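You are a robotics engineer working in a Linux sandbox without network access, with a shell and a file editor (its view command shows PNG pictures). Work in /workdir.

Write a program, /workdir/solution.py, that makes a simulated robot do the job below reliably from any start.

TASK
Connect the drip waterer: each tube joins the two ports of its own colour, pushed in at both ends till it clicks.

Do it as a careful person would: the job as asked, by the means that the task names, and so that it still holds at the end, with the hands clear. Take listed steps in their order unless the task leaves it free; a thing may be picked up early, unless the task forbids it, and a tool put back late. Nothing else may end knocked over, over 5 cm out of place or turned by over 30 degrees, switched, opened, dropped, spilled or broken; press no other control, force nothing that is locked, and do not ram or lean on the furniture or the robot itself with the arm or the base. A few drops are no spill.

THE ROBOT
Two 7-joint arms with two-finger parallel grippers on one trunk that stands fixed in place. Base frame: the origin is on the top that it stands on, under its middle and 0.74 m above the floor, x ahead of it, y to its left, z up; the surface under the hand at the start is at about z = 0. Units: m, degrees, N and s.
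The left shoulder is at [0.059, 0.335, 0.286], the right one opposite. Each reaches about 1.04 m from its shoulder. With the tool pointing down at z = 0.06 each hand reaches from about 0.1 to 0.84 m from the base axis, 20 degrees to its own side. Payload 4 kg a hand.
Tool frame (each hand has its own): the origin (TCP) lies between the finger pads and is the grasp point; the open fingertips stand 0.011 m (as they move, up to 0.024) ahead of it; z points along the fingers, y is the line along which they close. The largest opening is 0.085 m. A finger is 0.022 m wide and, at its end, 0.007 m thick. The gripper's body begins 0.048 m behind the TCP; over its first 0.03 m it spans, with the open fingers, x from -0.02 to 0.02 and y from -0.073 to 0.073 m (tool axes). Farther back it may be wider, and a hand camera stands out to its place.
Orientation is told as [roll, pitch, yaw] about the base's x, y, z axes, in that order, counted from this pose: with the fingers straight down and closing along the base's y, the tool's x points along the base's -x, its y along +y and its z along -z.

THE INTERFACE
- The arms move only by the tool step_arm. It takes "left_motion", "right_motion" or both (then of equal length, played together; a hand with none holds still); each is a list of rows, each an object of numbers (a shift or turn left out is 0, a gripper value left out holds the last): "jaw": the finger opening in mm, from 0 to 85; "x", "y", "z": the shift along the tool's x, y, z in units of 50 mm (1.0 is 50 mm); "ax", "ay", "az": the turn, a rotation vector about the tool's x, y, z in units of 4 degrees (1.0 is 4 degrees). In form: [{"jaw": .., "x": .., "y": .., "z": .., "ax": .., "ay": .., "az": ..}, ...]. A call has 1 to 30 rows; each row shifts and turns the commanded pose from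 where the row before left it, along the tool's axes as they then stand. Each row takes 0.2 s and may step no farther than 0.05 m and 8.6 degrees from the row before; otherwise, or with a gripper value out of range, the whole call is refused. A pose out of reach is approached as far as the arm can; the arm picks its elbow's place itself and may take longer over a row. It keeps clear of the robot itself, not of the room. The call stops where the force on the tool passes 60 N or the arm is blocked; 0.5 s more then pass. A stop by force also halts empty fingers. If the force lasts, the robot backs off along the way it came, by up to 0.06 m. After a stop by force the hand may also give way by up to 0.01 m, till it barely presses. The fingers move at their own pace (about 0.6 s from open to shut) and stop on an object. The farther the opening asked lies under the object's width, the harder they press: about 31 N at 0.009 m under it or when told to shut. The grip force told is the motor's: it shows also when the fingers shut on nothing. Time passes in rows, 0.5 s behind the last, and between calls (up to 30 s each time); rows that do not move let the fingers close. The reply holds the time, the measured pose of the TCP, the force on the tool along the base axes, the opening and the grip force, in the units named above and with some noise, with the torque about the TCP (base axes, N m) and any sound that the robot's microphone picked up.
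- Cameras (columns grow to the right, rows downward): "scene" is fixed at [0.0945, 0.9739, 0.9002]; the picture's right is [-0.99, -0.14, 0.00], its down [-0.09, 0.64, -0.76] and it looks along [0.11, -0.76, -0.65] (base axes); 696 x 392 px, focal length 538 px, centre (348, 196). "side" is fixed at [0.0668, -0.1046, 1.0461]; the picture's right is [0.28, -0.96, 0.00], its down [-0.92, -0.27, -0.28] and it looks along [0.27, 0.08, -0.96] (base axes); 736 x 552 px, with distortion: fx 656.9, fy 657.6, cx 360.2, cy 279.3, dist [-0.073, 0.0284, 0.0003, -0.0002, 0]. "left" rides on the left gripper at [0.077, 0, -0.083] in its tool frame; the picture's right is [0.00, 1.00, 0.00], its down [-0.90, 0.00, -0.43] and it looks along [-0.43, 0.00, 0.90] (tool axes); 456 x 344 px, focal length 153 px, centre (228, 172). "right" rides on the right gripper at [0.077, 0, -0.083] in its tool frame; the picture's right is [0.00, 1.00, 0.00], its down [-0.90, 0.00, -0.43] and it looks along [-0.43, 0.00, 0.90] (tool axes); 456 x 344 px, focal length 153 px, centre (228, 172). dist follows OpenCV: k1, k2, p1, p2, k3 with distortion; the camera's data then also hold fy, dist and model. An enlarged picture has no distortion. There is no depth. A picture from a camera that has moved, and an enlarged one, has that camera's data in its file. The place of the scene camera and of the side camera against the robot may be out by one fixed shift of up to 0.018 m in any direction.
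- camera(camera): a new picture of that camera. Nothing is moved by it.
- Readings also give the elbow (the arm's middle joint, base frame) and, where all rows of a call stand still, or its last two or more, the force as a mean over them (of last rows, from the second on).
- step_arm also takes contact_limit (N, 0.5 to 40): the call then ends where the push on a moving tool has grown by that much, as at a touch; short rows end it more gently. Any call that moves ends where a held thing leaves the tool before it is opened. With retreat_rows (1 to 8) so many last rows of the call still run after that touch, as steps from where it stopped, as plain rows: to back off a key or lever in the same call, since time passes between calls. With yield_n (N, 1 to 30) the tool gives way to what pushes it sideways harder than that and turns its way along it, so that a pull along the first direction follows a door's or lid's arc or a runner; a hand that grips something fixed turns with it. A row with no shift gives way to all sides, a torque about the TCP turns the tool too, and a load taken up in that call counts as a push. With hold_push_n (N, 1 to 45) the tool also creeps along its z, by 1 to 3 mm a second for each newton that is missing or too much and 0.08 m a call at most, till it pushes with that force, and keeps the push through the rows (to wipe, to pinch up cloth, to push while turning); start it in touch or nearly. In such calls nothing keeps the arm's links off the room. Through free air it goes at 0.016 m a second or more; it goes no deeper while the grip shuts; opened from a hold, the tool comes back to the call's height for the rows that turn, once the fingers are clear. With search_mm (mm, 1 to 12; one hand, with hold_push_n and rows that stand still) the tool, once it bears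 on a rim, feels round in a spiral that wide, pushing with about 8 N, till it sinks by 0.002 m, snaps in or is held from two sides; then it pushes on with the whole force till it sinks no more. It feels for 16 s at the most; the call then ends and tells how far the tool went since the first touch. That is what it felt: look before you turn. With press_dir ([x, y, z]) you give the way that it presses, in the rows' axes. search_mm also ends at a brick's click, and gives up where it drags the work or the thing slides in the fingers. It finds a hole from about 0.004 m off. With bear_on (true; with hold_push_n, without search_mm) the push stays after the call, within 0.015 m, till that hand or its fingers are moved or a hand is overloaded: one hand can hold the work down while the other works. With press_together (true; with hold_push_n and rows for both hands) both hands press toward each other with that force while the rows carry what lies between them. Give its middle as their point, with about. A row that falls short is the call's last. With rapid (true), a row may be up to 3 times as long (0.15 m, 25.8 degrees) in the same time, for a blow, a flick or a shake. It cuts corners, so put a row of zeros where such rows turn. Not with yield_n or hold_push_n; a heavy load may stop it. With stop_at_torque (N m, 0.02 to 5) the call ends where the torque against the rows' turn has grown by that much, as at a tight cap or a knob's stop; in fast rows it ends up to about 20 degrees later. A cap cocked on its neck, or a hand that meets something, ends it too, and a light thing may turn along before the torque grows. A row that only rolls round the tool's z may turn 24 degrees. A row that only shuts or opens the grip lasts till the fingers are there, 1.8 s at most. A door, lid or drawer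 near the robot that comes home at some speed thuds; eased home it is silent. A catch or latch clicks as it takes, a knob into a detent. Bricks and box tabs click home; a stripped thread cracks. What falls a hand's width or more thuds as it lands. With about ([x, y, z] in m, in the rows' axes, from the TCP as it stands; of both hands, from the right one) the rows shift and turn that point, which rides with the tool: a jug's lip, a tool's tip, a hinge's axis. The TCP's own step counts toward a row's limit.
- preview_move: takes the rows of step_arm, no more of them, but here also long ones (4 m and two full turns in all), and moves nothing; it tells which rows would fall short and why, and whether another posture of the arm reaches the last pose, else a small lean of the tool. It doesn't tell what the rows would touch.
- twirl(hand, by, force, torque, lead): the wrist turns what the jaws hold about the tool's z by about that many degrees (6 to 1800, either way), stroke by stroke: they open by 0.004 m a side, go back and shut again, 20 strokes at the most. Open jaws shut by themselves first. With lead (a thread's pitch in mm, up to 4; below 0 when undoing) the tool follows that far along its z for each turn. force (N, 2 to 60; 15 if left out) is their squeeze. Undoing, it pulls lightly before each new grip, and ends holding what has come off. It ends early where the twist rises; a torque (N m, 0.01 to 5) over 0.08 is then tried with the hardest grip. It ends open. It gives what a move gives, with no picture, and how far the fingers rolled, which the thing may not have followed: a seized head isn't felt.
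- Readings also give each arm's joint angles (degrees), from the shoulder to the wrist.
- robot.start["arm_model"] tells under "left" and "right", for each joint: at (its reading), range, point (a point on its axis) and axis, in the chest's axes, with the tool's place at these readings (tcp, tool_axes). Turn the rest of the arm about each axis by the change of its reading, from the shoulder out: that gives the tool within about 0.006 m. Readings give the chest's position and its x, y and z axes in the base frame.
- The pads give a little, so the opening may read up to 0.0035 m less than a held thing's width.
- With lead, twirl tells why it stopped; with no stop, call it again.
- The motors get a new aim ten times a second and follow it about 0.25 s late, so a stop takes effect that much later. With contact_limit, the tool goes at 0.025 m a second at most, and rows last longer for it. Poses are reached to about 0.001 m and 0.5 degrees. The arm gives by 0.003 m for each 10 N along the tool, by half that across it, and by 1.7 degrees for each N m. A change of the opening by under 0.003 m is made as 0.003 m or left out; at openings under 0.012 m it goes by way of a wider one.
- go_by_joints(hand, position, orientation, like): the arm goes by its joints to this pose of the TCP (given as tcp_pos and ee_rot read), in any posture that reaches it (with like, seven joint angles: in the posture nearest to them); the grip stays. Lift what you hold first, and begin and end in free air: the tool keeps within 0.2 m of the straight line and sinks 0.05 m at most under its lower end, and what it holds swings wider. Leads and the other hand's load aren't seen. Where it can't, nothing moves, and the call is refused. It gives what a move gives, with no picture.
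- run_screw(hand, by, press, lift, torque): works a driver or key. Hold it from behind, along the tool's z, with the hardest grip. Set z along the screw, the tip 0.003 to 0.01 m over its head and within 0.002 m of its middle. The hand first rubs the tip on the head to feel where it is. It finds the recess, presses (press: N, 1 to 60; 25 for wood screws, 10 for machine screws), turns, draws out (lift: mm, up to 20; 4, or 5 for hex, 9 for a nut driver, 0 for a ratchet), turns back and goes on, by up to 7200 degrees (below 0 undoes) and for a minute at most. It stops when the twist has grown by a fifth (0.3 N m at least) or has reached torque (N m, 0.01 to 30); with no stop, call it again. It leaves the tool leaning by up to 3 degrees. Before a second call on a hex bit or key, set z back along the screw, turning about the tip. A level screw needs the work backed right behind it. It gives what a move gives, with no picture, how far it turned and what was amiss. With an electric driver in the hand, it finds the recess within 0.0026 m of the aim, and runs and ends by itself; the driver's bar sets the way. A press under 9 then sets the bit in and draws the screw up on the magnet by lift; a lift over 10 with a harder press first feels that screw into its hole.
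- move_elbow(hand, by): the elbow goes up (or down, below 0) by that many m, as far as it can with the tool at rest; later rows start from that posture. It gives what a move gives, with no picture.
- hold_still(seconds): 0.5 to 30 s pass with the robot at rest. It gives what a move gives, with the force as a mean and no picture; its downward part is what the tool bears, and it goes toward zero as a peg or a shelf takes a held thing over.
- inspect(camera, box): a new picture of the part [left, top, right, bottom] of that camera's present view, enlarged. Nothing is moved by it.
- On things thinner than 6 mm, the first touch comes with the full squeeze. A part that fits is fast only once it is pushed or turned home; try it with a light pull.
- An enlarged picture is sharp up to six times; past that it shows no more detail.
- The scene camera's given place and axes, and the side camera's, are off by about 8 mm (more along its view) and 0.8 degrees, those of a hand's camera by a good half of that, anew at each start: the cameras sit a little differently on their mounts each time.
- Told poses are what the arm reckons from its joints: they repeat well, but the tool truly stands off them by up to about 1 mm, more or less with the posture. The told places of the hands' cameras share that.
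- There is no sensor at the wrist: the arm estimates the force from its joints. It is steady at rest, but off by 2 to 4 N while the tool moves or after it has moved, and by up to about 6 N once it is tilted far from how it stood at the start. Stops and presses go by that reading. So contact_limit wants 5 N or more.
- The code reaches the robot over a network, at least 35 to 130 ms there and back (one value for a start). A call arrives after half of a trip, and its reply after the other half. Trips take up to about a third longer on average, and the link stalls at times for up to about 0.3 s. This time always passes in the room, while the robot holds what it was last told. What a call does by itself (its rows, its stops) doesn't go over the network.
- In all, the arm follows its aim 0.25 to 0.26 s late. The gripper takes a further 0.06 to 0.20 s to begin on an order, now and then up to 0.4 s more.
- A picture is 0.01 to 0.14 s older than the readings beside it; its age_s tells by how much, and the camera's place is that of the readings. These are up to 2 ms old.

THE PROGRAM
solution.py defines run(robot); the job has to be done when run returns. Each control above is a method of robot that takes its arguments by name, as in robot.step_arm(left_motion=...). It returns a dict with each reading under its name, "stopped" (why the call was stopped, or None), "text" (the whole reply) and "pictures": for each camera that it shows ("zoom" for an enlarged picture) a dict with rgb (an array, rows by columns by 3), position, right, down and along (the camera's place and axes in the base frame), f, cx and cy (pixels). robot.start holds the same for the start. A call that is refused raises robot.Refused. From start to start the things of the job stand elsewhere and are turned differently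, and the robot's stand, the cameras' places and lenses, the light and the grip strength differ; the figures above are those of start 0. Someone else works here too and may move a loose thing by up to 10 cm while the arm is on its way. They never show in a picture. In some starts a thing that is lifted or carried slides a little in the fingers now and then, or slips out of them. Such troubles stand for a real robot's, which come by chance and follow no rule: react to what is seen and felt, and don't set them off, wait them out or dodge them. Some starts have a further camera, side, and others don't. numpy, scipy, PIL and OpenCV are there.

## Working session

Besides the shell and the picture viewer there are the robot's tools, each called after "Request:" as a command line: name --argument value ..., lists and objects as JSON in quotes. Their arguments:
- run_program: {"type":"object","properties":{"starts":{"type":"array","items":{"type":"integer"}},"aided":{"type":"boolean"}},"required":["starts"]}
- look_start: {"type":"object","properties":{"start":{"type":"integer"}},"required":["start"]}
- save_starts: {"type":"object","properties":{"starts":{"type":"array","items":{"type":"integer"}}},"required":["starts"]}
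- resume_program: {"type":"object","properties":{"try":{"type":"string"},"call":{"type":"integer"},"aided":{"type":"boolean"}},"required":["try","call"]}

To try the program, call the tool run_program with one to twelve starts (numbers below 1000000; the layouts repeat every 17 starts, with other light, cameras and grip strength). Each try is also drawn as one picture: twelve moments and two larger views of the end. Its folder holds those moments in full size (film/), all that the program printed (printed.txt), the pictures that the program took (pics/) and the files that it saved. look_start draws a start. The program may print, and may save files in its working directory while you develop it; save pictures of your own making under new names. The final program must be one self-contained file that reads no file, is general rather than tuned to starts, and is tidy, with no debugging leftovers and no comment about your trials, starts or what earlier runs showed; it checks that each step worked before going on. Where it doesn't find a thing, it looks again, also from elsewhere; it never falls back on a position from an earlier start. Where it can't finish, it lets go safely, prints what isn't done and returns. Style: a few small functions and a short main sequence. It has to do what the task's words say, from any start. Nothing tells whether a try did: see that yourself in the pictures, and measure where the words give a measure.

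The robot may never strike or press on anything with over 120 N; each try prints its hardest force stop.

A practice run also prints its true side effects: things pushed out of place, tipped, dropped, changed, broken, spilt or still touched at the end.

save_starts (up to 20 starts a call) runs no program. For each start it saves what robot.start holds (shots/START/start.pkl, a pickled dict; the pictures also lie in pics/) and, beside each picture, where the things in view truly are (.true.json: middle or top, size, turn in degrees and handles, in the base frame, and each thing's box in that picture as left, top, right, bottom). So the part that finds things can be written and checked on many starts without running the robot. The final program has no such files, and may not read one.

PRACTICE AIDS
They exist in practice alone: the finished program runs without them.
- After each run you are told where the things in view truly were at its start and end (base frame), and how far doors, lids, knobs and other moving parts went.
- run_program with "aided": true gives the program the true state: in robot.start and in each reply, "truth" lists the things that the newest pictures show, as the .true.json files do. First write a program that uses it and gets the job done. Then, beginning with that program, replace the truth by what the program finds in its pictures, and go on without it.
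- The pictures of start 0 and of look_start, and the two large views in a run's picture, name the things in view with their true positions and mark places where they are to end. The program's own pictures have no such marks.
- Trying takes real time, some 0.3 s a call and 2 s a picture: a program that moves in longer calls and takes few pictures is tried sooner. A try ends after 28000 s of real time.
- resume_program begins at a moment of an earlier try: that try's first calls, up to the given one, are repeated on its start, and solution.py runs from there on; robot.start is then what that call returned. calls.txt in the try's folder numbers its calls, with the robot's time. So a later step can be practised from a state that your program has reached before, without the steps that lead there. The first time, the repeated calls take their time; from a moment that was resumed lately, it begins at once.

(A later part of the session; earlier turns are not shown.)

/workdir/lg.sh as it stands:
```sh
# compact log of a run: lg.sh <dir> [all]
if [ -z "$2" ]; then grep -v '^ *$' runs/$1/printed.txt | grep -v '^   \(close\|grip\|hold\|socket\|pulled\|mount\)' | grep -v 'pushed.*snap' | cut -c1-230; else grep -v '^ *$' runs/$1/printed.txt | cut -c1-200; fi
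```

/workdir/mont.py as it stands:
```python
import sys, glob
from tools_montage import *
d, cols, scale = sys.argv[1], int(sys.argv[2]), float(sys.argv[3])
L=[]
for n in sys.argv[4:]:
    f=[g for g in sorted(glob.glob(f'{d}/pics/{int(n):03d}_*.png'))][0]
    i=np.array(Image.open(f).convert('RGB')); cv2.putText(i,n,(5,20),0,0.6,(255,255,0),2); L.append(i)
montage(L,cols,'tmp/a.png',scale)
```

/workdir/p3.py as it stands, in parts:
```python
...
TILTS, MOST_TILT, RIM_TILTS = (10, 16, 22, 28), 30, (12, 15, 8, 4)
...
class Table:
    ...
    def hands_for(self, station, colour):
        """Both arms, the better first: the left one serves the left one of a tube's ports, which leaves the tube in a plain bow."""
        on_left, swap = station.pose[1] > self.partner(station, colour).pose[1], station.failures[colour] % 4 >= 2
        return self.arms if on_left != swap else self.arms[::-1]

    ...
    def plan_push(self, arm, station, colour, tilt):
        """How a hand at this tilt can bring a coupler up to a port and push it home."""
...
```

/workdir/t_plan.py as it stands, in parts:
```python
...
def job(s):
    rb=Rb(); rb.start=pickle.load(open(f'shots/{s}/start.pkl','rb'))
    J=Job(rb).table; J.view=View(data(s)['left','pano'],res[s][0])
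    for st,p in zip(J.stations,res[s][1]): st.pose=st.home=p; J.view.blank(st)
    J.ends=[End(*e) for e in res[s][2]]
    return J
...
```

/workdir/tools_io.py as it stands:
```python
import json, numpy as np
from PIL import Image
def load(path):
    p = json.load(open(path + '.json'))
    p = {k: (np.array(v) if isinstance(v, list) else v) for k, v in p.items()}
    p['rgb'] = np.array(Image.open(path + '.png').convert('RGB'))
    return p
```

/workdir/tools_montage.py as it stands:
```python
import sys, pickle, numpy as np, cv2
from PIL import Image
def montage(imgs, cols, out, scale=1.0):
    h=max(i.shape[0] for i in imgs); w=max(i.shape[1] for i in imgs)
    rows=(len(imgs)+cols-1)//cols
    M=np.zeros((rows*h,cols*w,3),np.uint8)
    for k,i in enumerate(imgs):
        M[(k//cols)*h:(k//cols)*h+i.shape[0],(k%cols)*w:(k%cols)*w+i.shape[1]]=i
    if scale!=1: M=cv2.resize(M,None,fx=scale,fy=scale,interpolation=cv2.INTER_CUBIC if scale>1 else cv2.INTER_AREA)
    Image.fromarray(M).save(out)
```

```bash
cd /workdir; sh lg.sh 017_start53 | grep -v 'planter at\|rest at' | cut -c1-150 | head -70
```

```text
   canister at [ 0.491   0.1577 -6.6066] was None 
   nudge options [(-13, (0.45)), (-9, (0.52)), (-5, (0.62)), (-1, (0.72)), (3, (0.62)), (7, (0.7)), (11, (0.75))]
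   nudge from [  0.5648  -0.2317 -13.1203] to [  0.5648  -0.2737 -13.1203] [-13.  12.   0.]
     > stopped in row 15 (right hand): the held thing left the tool; the commanded pose is now the measured one None [ 0.5641 -0.351   0.094 ] [ 1.2 -
Setback: the right planter did not come along
connect green [ 0.4564 -0.2275] to right planter right [-85.  10.   8.]
   no plan for green [0.4331 0.0094] 81 pump left crowded
   no plan for green [0.4331 0.0094] 81 pump right crowded
shift green [0.4331 0.0094] 81 right [ 0.4323 -0.1747] [-269.   10.    0.] 13 0
     > stopped in row 4 (right hand): the force on the tool changed by as much as was asked; the commanded pose now lies on the row's line, as far alo
   no plan for green [ 0.4147 -0.0727] 64 pump left crowded
   no plan for green [ 0.4147 -0.0727] 64 pump right crowded
shift green [ 0.4147 -0.0727] 64 left [ 0.4147 -0.0727] [64. 10.  0.] 22 0.0054
connect green [ 0.34 -0.18] to pump left [64. 10.  0.] regrip
connect blue [0.4175 0.1981] to left planter left [88. 16. -8.]
   no plan for blue [ 0.394  -0.1647] -88 pump right crowded
   no plan for blue [ 0.394  -0.1647] -88 pump left crowded
shift blue [ 0.394  -0.1647] -88 right [ 0.394  -0.1647] [-88.  10.   0.] 22 0.0054
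Setback: the fingers shut to 10.7 mm
   no plan for blue [ 0.398  -0.1631] -87 pump right crowded
   no plan for blue [ 0.398  -0.1631] -87 pump left crowded
shift blue [ 0.398  -0.1631] -87 right [ 0.398  -0.1631] [-87.  10.   0.] 22 0.0054
connect blue [ 0.34 -0.14] to pump right [-87.  16.   0.] regrip
Setback: the coupler does not lie as it seemed to
   no plan for blue [ 0.3762 -0.1738] -110 pump right crowded
   no plan for blue [ 0.3762 -0.1738] -110 pump left crowded
shift blue [ 0.3762 -0.1738] -110 right [ 0.3762 -0.1738] [-110.   10.    0.] 22 0.0054
connect blue [ 0.34 -0.16] to pump right [-80.  16.   0.] regrip
Setback: the coupler does not lie as it seemed to
   no plan for blue [ 0.372  -0.1778] -106 pump right crowded
   no plan for blue [ 0.372  -0.1778] -106 pump left crowded
shift blue [ 0.372  -0.1778] -106 right [ 0.372  -0.1778] [-106.   10.    0.] 22 0.0054
connect blue [ 0.32 -0.16] to pump right [-106.   22.    0.] regrip
Setback: the coupler does not lie as it seemed to
   no plan for blue [ 0.3641 -0.18  ] -109 pump left crowded
   no plan for blue [ 0.3641 -0.18  ] -109 pump right crowded
shift blue [ 0.3641 -0.18  ] -109 left [ 0.3641 -0.18  ] [251.   0.   0.] 22 0.0054
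     fly left [  0.4576   0.1443   0.4258 121.3722  15.       0.    ] strain 2.32 [ 39.  28.  19.  51.   0. 114.  38.]
connect blue [ 0.3  -0.14] to pump left [191.  16.   0.] regrip
   trouble: the coupler sits askew in the fingers
Setback: the coupler sits askew in the fingers
connect white [0.3783 0.3147] to canister left [92. 28.  0.]
connect white [ 0.3648 -0.013 ] to pump right [-64.  16.   0.]
connect yellow [ 0.3817 -0.3677] to right planter right [-89.  22.   0.]
connect yellow [ 0.3464 -0.0404] to pump left [93. 16.  0.]
connect red [0.34   0.3966] to left planter left [78. 16.  8.]
connect red [ 0.2367 -0.1164] to pump right [-102.   22.    0.]
   no plan for blue [ 0.3791 -0.185 ] -120 pump left crowded
   no plan for blue [ 0.3791 -0.185 ] -120 pump right crowded
shift blue [ 0.3791 -0.185 ] -120 left [ 0.3791 -0.185 ] [240.   0.   0.] 22 0.0054
     fly left [  0.4637   0.1424   0.4262 117.1207  15.       0.    ] strain 2.16 [ 40.  29.  20.  49.   1. 114.  42.]
connect blue [ 0.34 -0.08] to pump left [180.  10.   0.] regrip
Setback: the coupler does not lie as it seemed to
   no plan for blue [ 0.3768 -0.1856] -109 pump right crowded
   no plan for blue [ 0.3768 -0.1856] -109 pump left crowded
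shift blue [ 0.3768 -0.1856] -109 right [ 0.3768 -0.1856] [-109.   10.    0.] 22 0.0054
connect blue [ 0.34 -0.14] to pump right [-109.   16.    0.] regrip
Setback: the coupler does not lie as it seemed to
connect blue [ 0.3584 -0.1749] to pump right [-145.   10.    8.]
Setback: the coupler does not lie as it seemed to
   no plan for blue [ 0.3586 -0.1749] -145 pump right crowded
   no plan for blue [ 0.3586 -0.1749] -145 pump left crowded
shift blue [ 0.3586 -0.1749] -145 right [ 0.3586 -0.1749] [-145.    0.    0.] 22 0.0054
Setback: the coupler does not lie as it seemed to
   no plan for blue [ 0.3582 -0.1748] -145 pump right crowded
   no plan for blue [ 0.3582 -0.1748] -145 pump left crowded
shift blue [ 0.3582 -0.1748] -145 right [ 0.4035 -0.0956] [-100.    0.    0.] 13 0
     > stopped in row 6 (right hand): the force on the tool changed by as much as was asked; the commanded pose now lies on the row's line, as far alo
   down [1.21   0.4295 9.5   ] [ 3.1 -0.1  5.7]
Setback: the fingers met something on their way down
```

```bash
cd /workdir && python tools_run.py runs/017_start53 3 1 2 3 4 5 6 7 8 9 10 11 12
```

```text
(no output)
```

View /workdir/tmp/a.png

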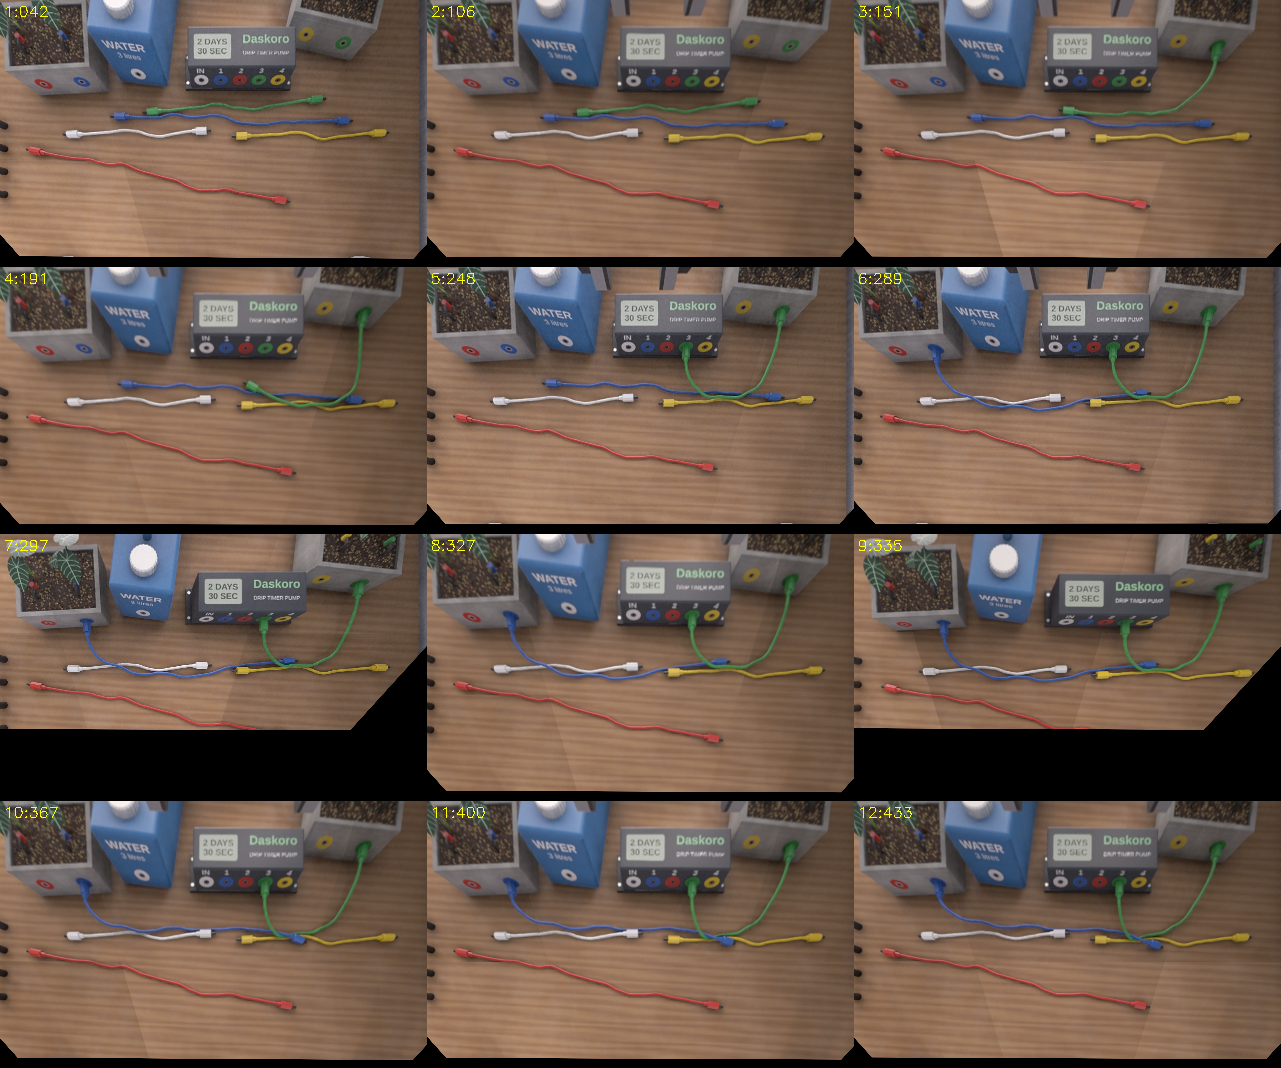

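```bash
cd /workdir && sh lg.sh 017_start53 all | grep -A1 'regrip' | grep -v '^--' | cut -c1-120 | head -20; ls runs/017_start53/pics | grep zoom.png | awk -F_ '($1>=197 && $1<248) || ($1>341 && $1<367) || ($1>373 && $1<400)' | tr '\n' ' '; sh lg.sh 017_start67 | grep -v 'planter at\|rest at' | cut -c1-140 | head -64
```

```text
connect green [ 0.34 -0.18] to pump left [64. 10.  0.] regrip
   close [-3.3529  3.5973] -0.0 0.85
connect blue [ 0.34 -0.14] to pump right [-87.  16.   0.] regrip
   close [ -5.3899 -10.3916] -33.4 0.8
connect blue [ 0.34 -0.16] to pump right [-80.  16.   0.] regrip
   close [-1.0017 -8.6849] -49.5 0.76
connect blue [ 0.32 -0.16] to pump right [-106.   22.    0.] regrip
   close [-3.2447  0.8633] -42.6 0.81
connect blue [ 0.3  -0.14] to pump left [191.  16.   0.] regrip
   close [ 8.5108 -0.2367] 14.2 0.86
connect blue [ 0.34 -0.08] to pump left [180.  10.   0.] regrip
   close [-7.7428 -0.6244] -45.4 0.85
connect blue [ 0.34 -0.14] to pump right [-109.   16.    0.] regrip
   close [ -6.7661 -12.2109] -51.1 0.71
207_zoom.png 221_zoom.png 226_zoom.png 233_zoom.png 234_zoom.png 347_zoom.png 359_zoom.png 380_zoom.png 391_zoom.png    canister at [ 0.441   0.1483 -4.5029] was None 
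   nudge options [(22, (0.8)), (18, (0.64)), (14, (0.73)), (10, (0.88)), (6, (0.77)), (2, (0.62)), (-2, (0.67))]
   nudge from [ 0.58    0.2934 21.7329] to [0.5626 0.3308 1.7329] [22. 12.  0.]
     > stopped in row 10 (left hand): the held thing left the tool; the commanded pose is now the measured one None [0.5759 0.3954 0.0957] [
Setback: the left planter did not come along
   nudge options [(7, (inf)), (11, (1.16)), (15, (1.52)), (19, (0.82)), (23, (1.06)), (27, (0.82)), (31, (0.91))]
   nudge from [ 0.5921 -0.1743  7.3313] to [ 0.5915 -0.2372 27.3313] [-173.  -12.    0.]
   slid [-0.6004 13.1292  0.7374] [-1.4 18.3  4.1] 0.0095
   slid [1.4996 1.2292 0.5374] [ 0.9 20.2  2.7] 0.0092
connect yellow [ 0.4263 -0.297 ] to right planter right [-96.  16.   0.]
   no plan for yellow [ 0.4441 -0.0174] 75 pump left 
   no plan for yellow [ 0.4441 -0.0174] 75 pump right 
shift yellow [ 0.4441 -0.0174] 75 left [ 0.4441 -0.0174] [ 75.  20. -15.] 22 0
connect yellow [ 0.4  -0.08] to pump left [75. 16.  0.] regrip
connect white [0.3105 0.2353] to canister left [64. 28.  8.]
connect white [0.1936 0.0128] to pump right [-133.   22.    0.]
connect blue [ 0.2719 -0.2613] to pump right [-98.  28.   0.]
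connect blue [0.2471 0.1925] to left planter left [175.  16.  -8.]
   trouble: the coupler sits askew in the fingers
   route 3 0.02
Setback: the coupler sits askew in the fingers
   no plan for blue [0.3307 0.2926] 136 left planter left 
   no plan for blue [0.3307 0.2926] 136 left planter right 
shift blue [0.3307 0.2926] 136 left [0.3307 0.2926] [136.  10.   0.] 22 0
connect blue [0.34 0.26] to left planter left [106.  16.   0.] regrip
   trouble: the coupler sits askew in the fingers
   route 3 0.02
Setback: the coupler sits askew in the fingers
   no plan for blue [0.3555 0.2289] 117 left planter right 
   no plan for blue [0.3555 0.2289] 117 left planter left 
shift blue [0.3555 0.2289] 117 left [0.3555 0.2289] [117.  10. -15.] 22 0
     > stopped in row 4 (left hand): the force on the tool changed by as much as was asked; the commanded pose now lies on the row's line, a
connect blue [0.32 0.22] to left planter left [117.  16.   0.] regrip
Setback: the coupler does not lie as it seemed to
   no plan for green [ 0.3345 -0.0716] 103 pump left crowded
connect green [ 0.4048 -0.4285] to right planter right [-78.  28.   0.]
connect green [ 0.3408 -0.0923] to pump left [115.  16.   0.]
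connect red [0.269  0.3491] to left planter left [84. 28.  8.]
connect red [ 0.2275 -0.092 ] to pump right [-115.   16.    0.]
   no plan for blue [0.3398 0.2362] 111 left planter right 
connect blue [0.3398 0.2362] to left planter left [111.  16.   0.]
   trouble: the coupler sits askew in the fingers
Setback: the coupler sits askew in the fingers
connect blue [0.3037 0.2296] to left planter left [125.  16.   0.]
   trouble: the coupler sits askew in the fingers
Setback: the coupler sits askew in the fingers
connect blue [0.2829 0.2087] to left planter left [139.  16.   0.]
   trouble: the coupler sits askew in the fingers
Setback: the coupler sits askew in the fingers
   no plan for blue [0.3055 0.2101] 137 left planter right 
connect blue [0.3055 0.2101] to left planter left [137.  16.  -8.]
   trouble: the coupler sits askew in the fingers
Setback: the coupler sits askew in the fingers
   no plan for blue [0.3158 0.2529] 121 left planter right 
connect blue [0.3158 0.2529] to left planter left [121.  16.   0.]
   trouble: the coupler sits askew in the fingers
Setback: the coupler sits askew in the fingers
connect blue [0.3144 0.2498] to left planter left [138.  16.  -8.]
   trouble: the coupler sits askew in the fingers
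Setback: the coupler sits askew in the fingers
connect blue [0.2988 0.2314] to left planter left [156.  16.   0.]
   trouble: the coupler sits askew in the fingers
Setback: the coupler sits askew in the fingers
   no plan for blue [0.2744 0.2184] 167 left planter right 
```

```bash
cd /workdir && python mont.py runs/017_start53 3 1.0 207 221 226 347 359 391; sh lg.sh 017_start67 all | grep -B4 'trouble: the coupler sits' | grep hold | head -12; sh lg.sh 017_start67 | tail -12 | cut -c1-150; for s in 58 63 61 56; do echo == $s; sh lg.sh 017_start$s | grep -v 'planter at\|rest at\|canister at\|no plan\|^connect.*\]$\|options' | cut -c1-150; done
```

```text
   hold [ 0.5 -0.4  1.   5.3  6.6] 0.74
   hold [  1.3  -2.1   0.9 -18.3  14.6] 0.7
   hold [ 0.8 -1.5  0.5  0.6 12.3] 0.72
   hold [ 0.8 -1.   0.9 -0.5  9.1] 0.76
   hold [ 0.4 -0.7  1.   1.   6.9] 0.75
   hold [ 1.2 -1.2  0.7  5.  11.4] 0.73
   hold [ 1.2 -1.2  1.2  1.  11.3] 0.72
   hold [ 1.2 -1.2  0.7  7.1 11.5] 0.73
   hold [ 1.4 -1.3  1.4 20.6 13.2] 0.69
   hold [ 1.2 -1.1  1.2 25.4 12.9] 0.63
   hold [ 0.9 -1.3  0.7 -4.9 10.2] 0.76
   hold [ 1.1 -1.2  1.2  4.1 11.7] 0.74
   route 3 0.014
     fly left [  0.5468   0.2562   0.105   19.2088  16.4783 -24.    ] strain 7.24 [-19.  33. -24. 115. -14.  15. 172.]
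   trouble: the left arm found no way: it found no way there; nothing moved
   rest at [0.38 0.24] 36 0.17
   route 3 0.02
     fly left [ 0.3117  0.2379  0.1051 36.2062 16.4305 -4.32  ] strain 3.65 [-15.  32. -70. 142.  70.  49.  33.]
Setback: the left arm found no way: it found no way there; nothing moved
   no plan for blue [0.3948 0.2728] 62 left planter right 
connect blue [0.3948 0.2728] to left planter left [62. 16.  0.]
   route 3 0.02
     fly left [  0.5482   0.2575   0.105   19.2088  15.998  -24.    ] strain 6.57 [-20.  33. -25. 115. -14.  15. 172.]
open: []
== 58
   nudge from [  0.567   -0.1828 -32.4449] to [ 0.5576 -0.2501 -8.4449] [-32.  12.   0.]
   slid [-1.3665  8.5545  0.0374] [-1.8 13.6  2.9] 0.0088
   slid [0.2335 1.9545 0.0374] [-0.4 13.9  0.8] 0.0092
shift red [0.1441 0.3154] 97 right [0.1651 0.2025] [-258.   10.    0.] 13 0
open: []
== 63
shift yellow [ 0.2795 -0.0596] 120 left [ 0.2795 -0.0596] [120.   0.   0.] 22 0.0054
connect yellow [ 0.32 -0.1 ] to pump left [120.  16.   0.] regrip
Setback: the coupler does not lie as it seemed to
   weak survey ['pump', 'right planter', 'left planter'] [('green', ([ 0.417 , -0.2492]), -77, (0.61)), ('yellow', ([ 0.4668, -0.2672]), 11, (0.56)), 
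shift blue [ 0.2473 -0.1173] -105 right [ 0.2473 -0.1173] [-105.   10.    0.] 22 0.0054
     > stopped in row 6 (right hand): the force on the tool changed by as much as was asked; the commanded pose now lies on the row's line, as far alo
   down [0.2687 1.2504 5.0545] [0.1 0.4 1.6]
Setback: the fingers met something on their way down
shift blue [ 0.2462 -0.1172] -105 right [ 0.2462 -0.1172] [-105.   10.    0.] 22 0.0054
connect blue [ 0.32 -0.1 ] to pump right [-105.   16.    0.] regrip
   weak survey ['pump', 'right planter', 'left planter'] [('green', ([ 0.414 , -0.2418]), -70, (0.5)), ('green', ([ 0.4156, -0.2472]), -76, (0.62)), (
shift green [ 0.4156 -0.2472] -76 right [ 0.4156 -0.2472] [-76.   0.   0.] 22 0.0054
Setback: the coupler does not lie as it seemed to
   weak survey ['pump', 'right planter', 'left planter'] [('green', ([ 0.4155, -0.2468]), -76, (0.62)), ('green', ([ 0.4181, -0.2587]), -75, (0.62))]
shift green [ 0.4155 -0.2468] -76 right [ 0.4155 -0.2468] [-76.   0.   0.] 22 0.0054
Setback: the coupler does not lie as it seemed to
   weak survey ['pump', 'right planter', 'left planter'] [('green', ([ 0.4156, -0.2467]), -76, (0.62)), ('green', ([ 0.4183, -0.2587]), -74, (0.62))]
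shift green [ 0.4156 -0.2467] -76 left [ 0.4053 -0.2134] [114.   0.   0.] 13 0
     > None pop [ 0.3302 -0.2267  0.1051] [-0.2 -0.4  0.5] 676.7
The yellow tube has come out of the right planter.
open: []
== 61
shift yellow [ 0.3624 -0.1032] 98 left [ 0.3624 -0.1032] [98.  0.  0.] 22 0.0054
connect yellow [ 0.4  -0.14] to pump left [98. 16.  0.] regrip
Setback: the coupler does not lie as it seemed to
shift yellow [ 0.391  -0.1043] 52 left [ 0.391  -0.1043] [52.  0.  0.] 22 0.0054
connect yellow [ 0.4  -0.14] to pump left [82. 16.  0.] regrip
shift red [0.2459 0.3862] 91 left [0.2459 0.3862] [91. 10. 15.] 22 0
     > stopped in row 4 (left hand): the force on the tool changed by as much as was asked; the commanded pose now lies on the row's line, as far alon
connect red [0.32 0.3 ] to left planter left [91. 16.  0.] regrip
open: []
== 56
shift white [0.4338 0.1161] -80 right [0.4338 0.1161] [-80.   0.  15.] 22 0
     > stopped in row 4 (right hand): the force on the tool changed by as much as was asked; the commanded pose now lies on the row's line, as far alo
connect white [0.4 0.1] to pump right [-80.  16.   0.] regrip
shift red [0.1955 0.2418] 93 left [0.1955 0.2418] [93. 20. 15.] 22 0
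     > stopped in row 4 (left hand): the force on the tool changed by as much as was asked; the commanded pose now lies on the row's line, as far alon
connect red [0.24 0.2 ] to left planter left [93. 10.  0.] regrip
open: []
```

View /workdir/tmp/a.png

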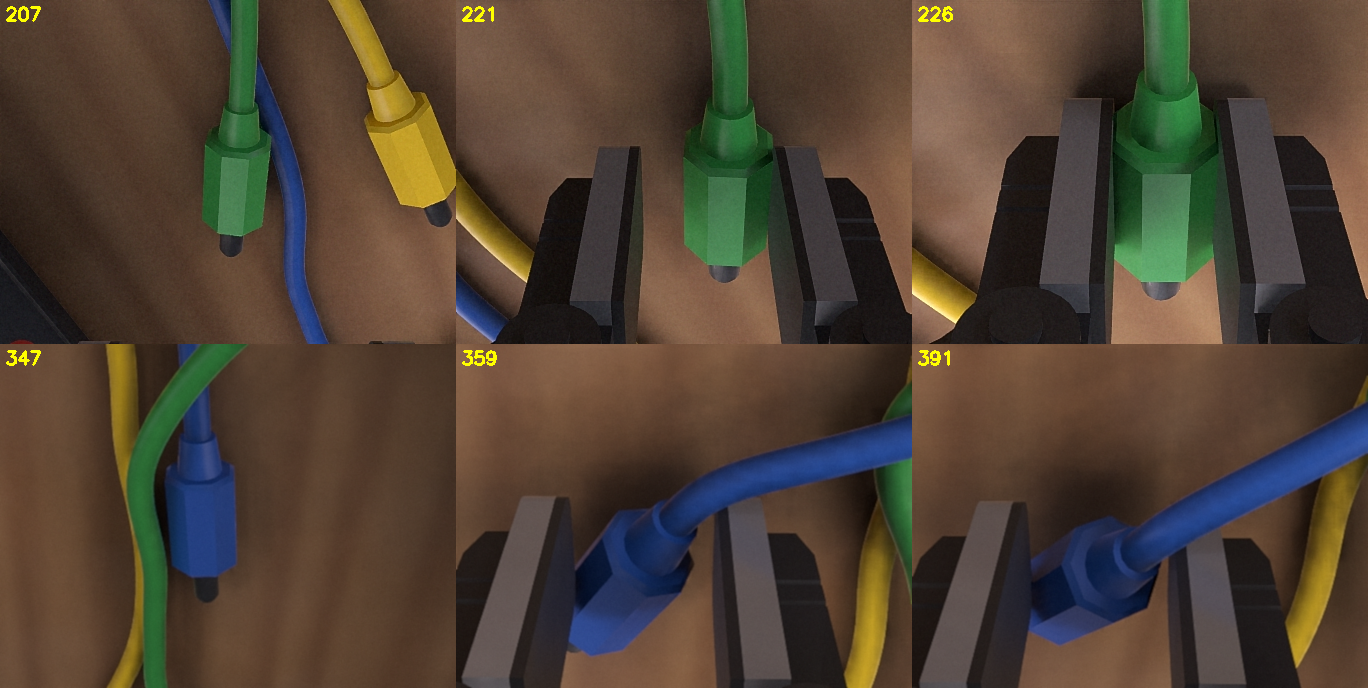

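```bash
cd /workdir && for s in 63 61 67 56; do sh lg.sh 017_start$s all | grep -A4 'regrip' | grep 'regrip\|close\|hold\|Setback' | cut -c1-90; done; for s in 53 67 58; do sh lg.sh 017_start$s all | grep -A2 'nudge from' | grep -v slid | cut -c1-200; done; cat > t_svc.py <<'EOF'
from t_plan import *
log=lambda *a:0
import t_plan; t_plan.log=log
for s in map(int,sys.argv[1:]):
    J=job(s); out=[]
    for pl in J.stations[2:]:
        for c in pl.ports:
            a=J.hands_for(pl,c)[0]
            out.append(c[0]+' '+'/'.join('%.1f'%J.plan_push(a,pl,c,t).cost for t in TILTS))
    print(s,' | '.join(out))
EOF
(python t_svc.py 0 1 2 3 4 5 6 7 8 > tmp/pa.txt & python t_svc.py 9 10 11 12 13 14 15 16 > tmp/pb.txt; wait); cat tmp/pa.txt tmp/pb.txt
```

```text
connect yellow [ 0.32 -0.1 ] to pump left [120.  16.   0.] regrip
   close [-4.3289 17.9041] -44.7 0.73
Setback: the coupler does not lie as it seemed to
connect blue [ 0.32 -0.1 ] to pump right [-105.   16.    0.] regrip
   close [-1.5687 -4.9011] 7.2 0.92
   hold [-0.1 -0.  -0.1  1.4  0.5] 0.82
   hold [-0.  -0.   0.2 -0.  -0.5] 0.81
connect yellow [ 0.4  -0.14] to pump left [98. 16.  0.] regrip
   close [ 3.6798 14.6035] -39.2 0.76
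Setback: the coupler does not lie as it seemed to
connect yellow [ 0.4  -0.14] to pump left [82. 16.  0.] regrip
   close [0.9502 3.1705] -20.4 0.85
   hold [ 7.3  3.8 -0.1 -1.9  2.4] 0.72
   hold [ 0.3  3.1  0.3 -1.9 -0.7] 0.76
connect red [0.32 0.3 ] to left planter left [91. 16.  0.] regrip
   close [2.9248 4.1261] -13.9 0.83
   hold [-0.4 -0.1 -0.6 -0.5  0.1] 0.85
   hold [ 0.7  0.9  0.2 -0.5 -0.2] 0.83
connect yellow [ 0.4  -0.08] to pump left [75. 16.  0.] regrip
   close [-3.6719  4.2054] 3.4 0.81
   hold [0.1 0.5 0.5 1.9 0.5] 0.88
   hold [ 0.5  0.7 -0.5  0.9 -0. ] 0.83
connect blue [0.34 0.26] to left planter left [106.  16.   0.] regrip
   close [1.4055 2.5859] 8.5 0.78
   hold [  1.3  -2.1   0.9 -18.3  14.6] 0.7
connect blue [0.32 0.22] to left planter left [117.  16.   0.] regrip
   close [0.6733 5.2371] 2.6 0.71
Setback: the coupler does not lie as it seemed to
connect blue [0.26 0.14] to left planter left [178.  16.   0.] regrip
   close [-2.1532 -0.4344] 10.7 0.86
   hold [0.9 1.  1.1 0.7 0.5] 0.84
connect white [0.4 0.1] to pump right [-80.  16.   0.] regrip
   close [-2.0318 -2.8618] 0.4 0.92
   hold [ 0.1  1.   0.2 -0.   0.6] 0.81
   hold [-0.6 -0.2  0.   0.2 -0.6] 0.71
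connect red [0.24 0.2 ] to left planter left [93. 10.  0.] regrip
   close [3.1703 5.2047] 3.8 0.83
   hold [ 0.1  0.1 -0.7 -0.8 -0.1] 0.86
   hold [ 0.2  0.5  0.8 -1.   0.3] 0.86
   nudge from [  0.5648  -0.2317 -13.1203] to [  0.5648  -0.2737 -13.1203] [-13.  12.   0.]
   mount [ 0.0043 -0.0043  0.0107 -0.0115  0.0062 -0.0085  0.4787 -0.0541  0.1811] 25 0.000491234422841125
   grip 0.0087 [ 0.1  0.9 -0.1] [ 0.1 -1.4  1.4]
   nudge from [ 0.58    0.2934 21.7329] to [0.5626 0.3308 1.7329] [22. 12.  0.]
   grip 0.0092 [0.4 1.  0.1] [-3.2  3.6  1.7]
     > stopped in row 10 (left hand): the held thing left the tool; the commanded pose is now the measured one None [0.5759 0.3954 0.0957] [-1.8  0.2  0.8] 80.8
--
   nudge from [ 0.5921 -0.1743  7.3313] to [ 0.5915 -0.2372 27.3313] [-173.  -12.    0.]
   mount [ 0.0002 -0.0018 -0.0048  0.0105  0.0051  0.0095  0.4795 -0.0545 -0.0355] 25 0.0004136416256807109
   grip 0.0092 [ 0.2  0.2 -0.3] [-0.5  3.2  2.8]
   nudge from [  0.567   -0.1828 -32.4449] to [ 0.5576 -0.2501 -8.4449] [-32.  12.   0.]
   mount [ 0.0011 -0.0002 -0.0079 -0.0061  0.0005  0.002   0.4789 -0.0552 -0.0441] 25 0.00019945985767422762
   grip 0.0088 [-0.2 -0.2 -0.3] [ 0.  -0.2  1.9]
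0 r 0.4/0.4/0.7/1.2 | b 0.5/0.5/0.3/0.5 | y 0.5/0.4/0.9/inf | g 0.5/0.7/1.2/inf
1 r 0.4/0.4/0.7/1.2 | b 1.0/0.7/0.9/1.1 | y 0.3/0.3/0.3/0.3 | g 0.4/0.5/0.7/1.1
2 r 0.5/0.6/1.2/inf | b 0.7/0.5/0.5/1.0 | y inf/inf/inf/inf | g 0.3/0.3/0.3/0.2
3 r 0.3/0.3/0.3/0.2 | b 1.2/1.2/1.3/1.0 | y 0.5/0.4/0.3/0.4 | g 0.4/0.4/0.5/0.9
4 r 0.5/0.8/1.2/inf | b 0.8/0.9/0.9/inf | y 0.4/0.4/0.5/0.9 | g 0.5/0.6/1.1/inf
5 r 0.6/1.2/inf/inf | b 0.5/1.0/1.5/inf | y 0.4/0.3/0.2/0.3 | g 0.4/0.4/0.5/0.7
6 r 0.5/0.4/0.7/1.3 | b 0.9/0.8/0.8/inf | y 0.4/0.4/0.5/0.8 | g 0.5/0.5/1.1/inf
7 r 0.4/0.4/0.5/0.9 | b 0.9/1.1/1.1/inf | y inf/inf/inf/inf | g 1.1/inf/1.3/1.3
8 r 0.4/0.4/0.3/0.4 | b 1.0/0.9/0.8/1.3 | y 0.4/0.4/0.4/0.5 | g 0.5/0.5/0.5/0.9
9 r 0.4/0.4/0.4/0.5 | b 1.0/0.9/1.0/1.1 | y 0.3/0.3/0.3/0.5 | g 0.4/0.4/0.5/0.9
10 r 0.5/0.5/0.9/inf | b 0.6/0.7/0.7/0.8 | y 0.4/0.5/0.4/0.5 | g 0.5/0.5/0.5/0.9
11 r 0.5/0.6/0.9/inf | b 0.5/0.5/0.6/1.1 | y 0.2/0.4/0.4/0.3 | g 0.4/0.4/0.4/0.6
12 r 0.5/0.5/0.6/1.3 | b 1.0/0.8/0.8/1.0 | y 0.4/0.4/0.4/0.5 | g 0.5/0.5/0.6/1.1
13 r 0.3/0.4/0.4/0.3 | b 1.0/1.1/1.1/1.0 | y 0.4/0.4/0.5/0.8 | g 0.5/0.7/1.2/inf
14 r 0.4/0.4/0.6/1.1 | b 1.1/1.0/1.1/inf | y 0.4/0.4/0.5/0.9 | g 0.5/0.6/1.1/inf
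15 r 0.3/0.4/0.3/0.3 | b 1.3/1.3/1.4/1.2 | y 0.3/0.3/0.3/0.3 | g 0.4/0.4/0.5/0.9
16 r 0.2/0.4/0.3/0.1 | b inf/inf/inf/inf | y inf/inf/inf/inf | g 0.6/0.8/0.9/1.0
```

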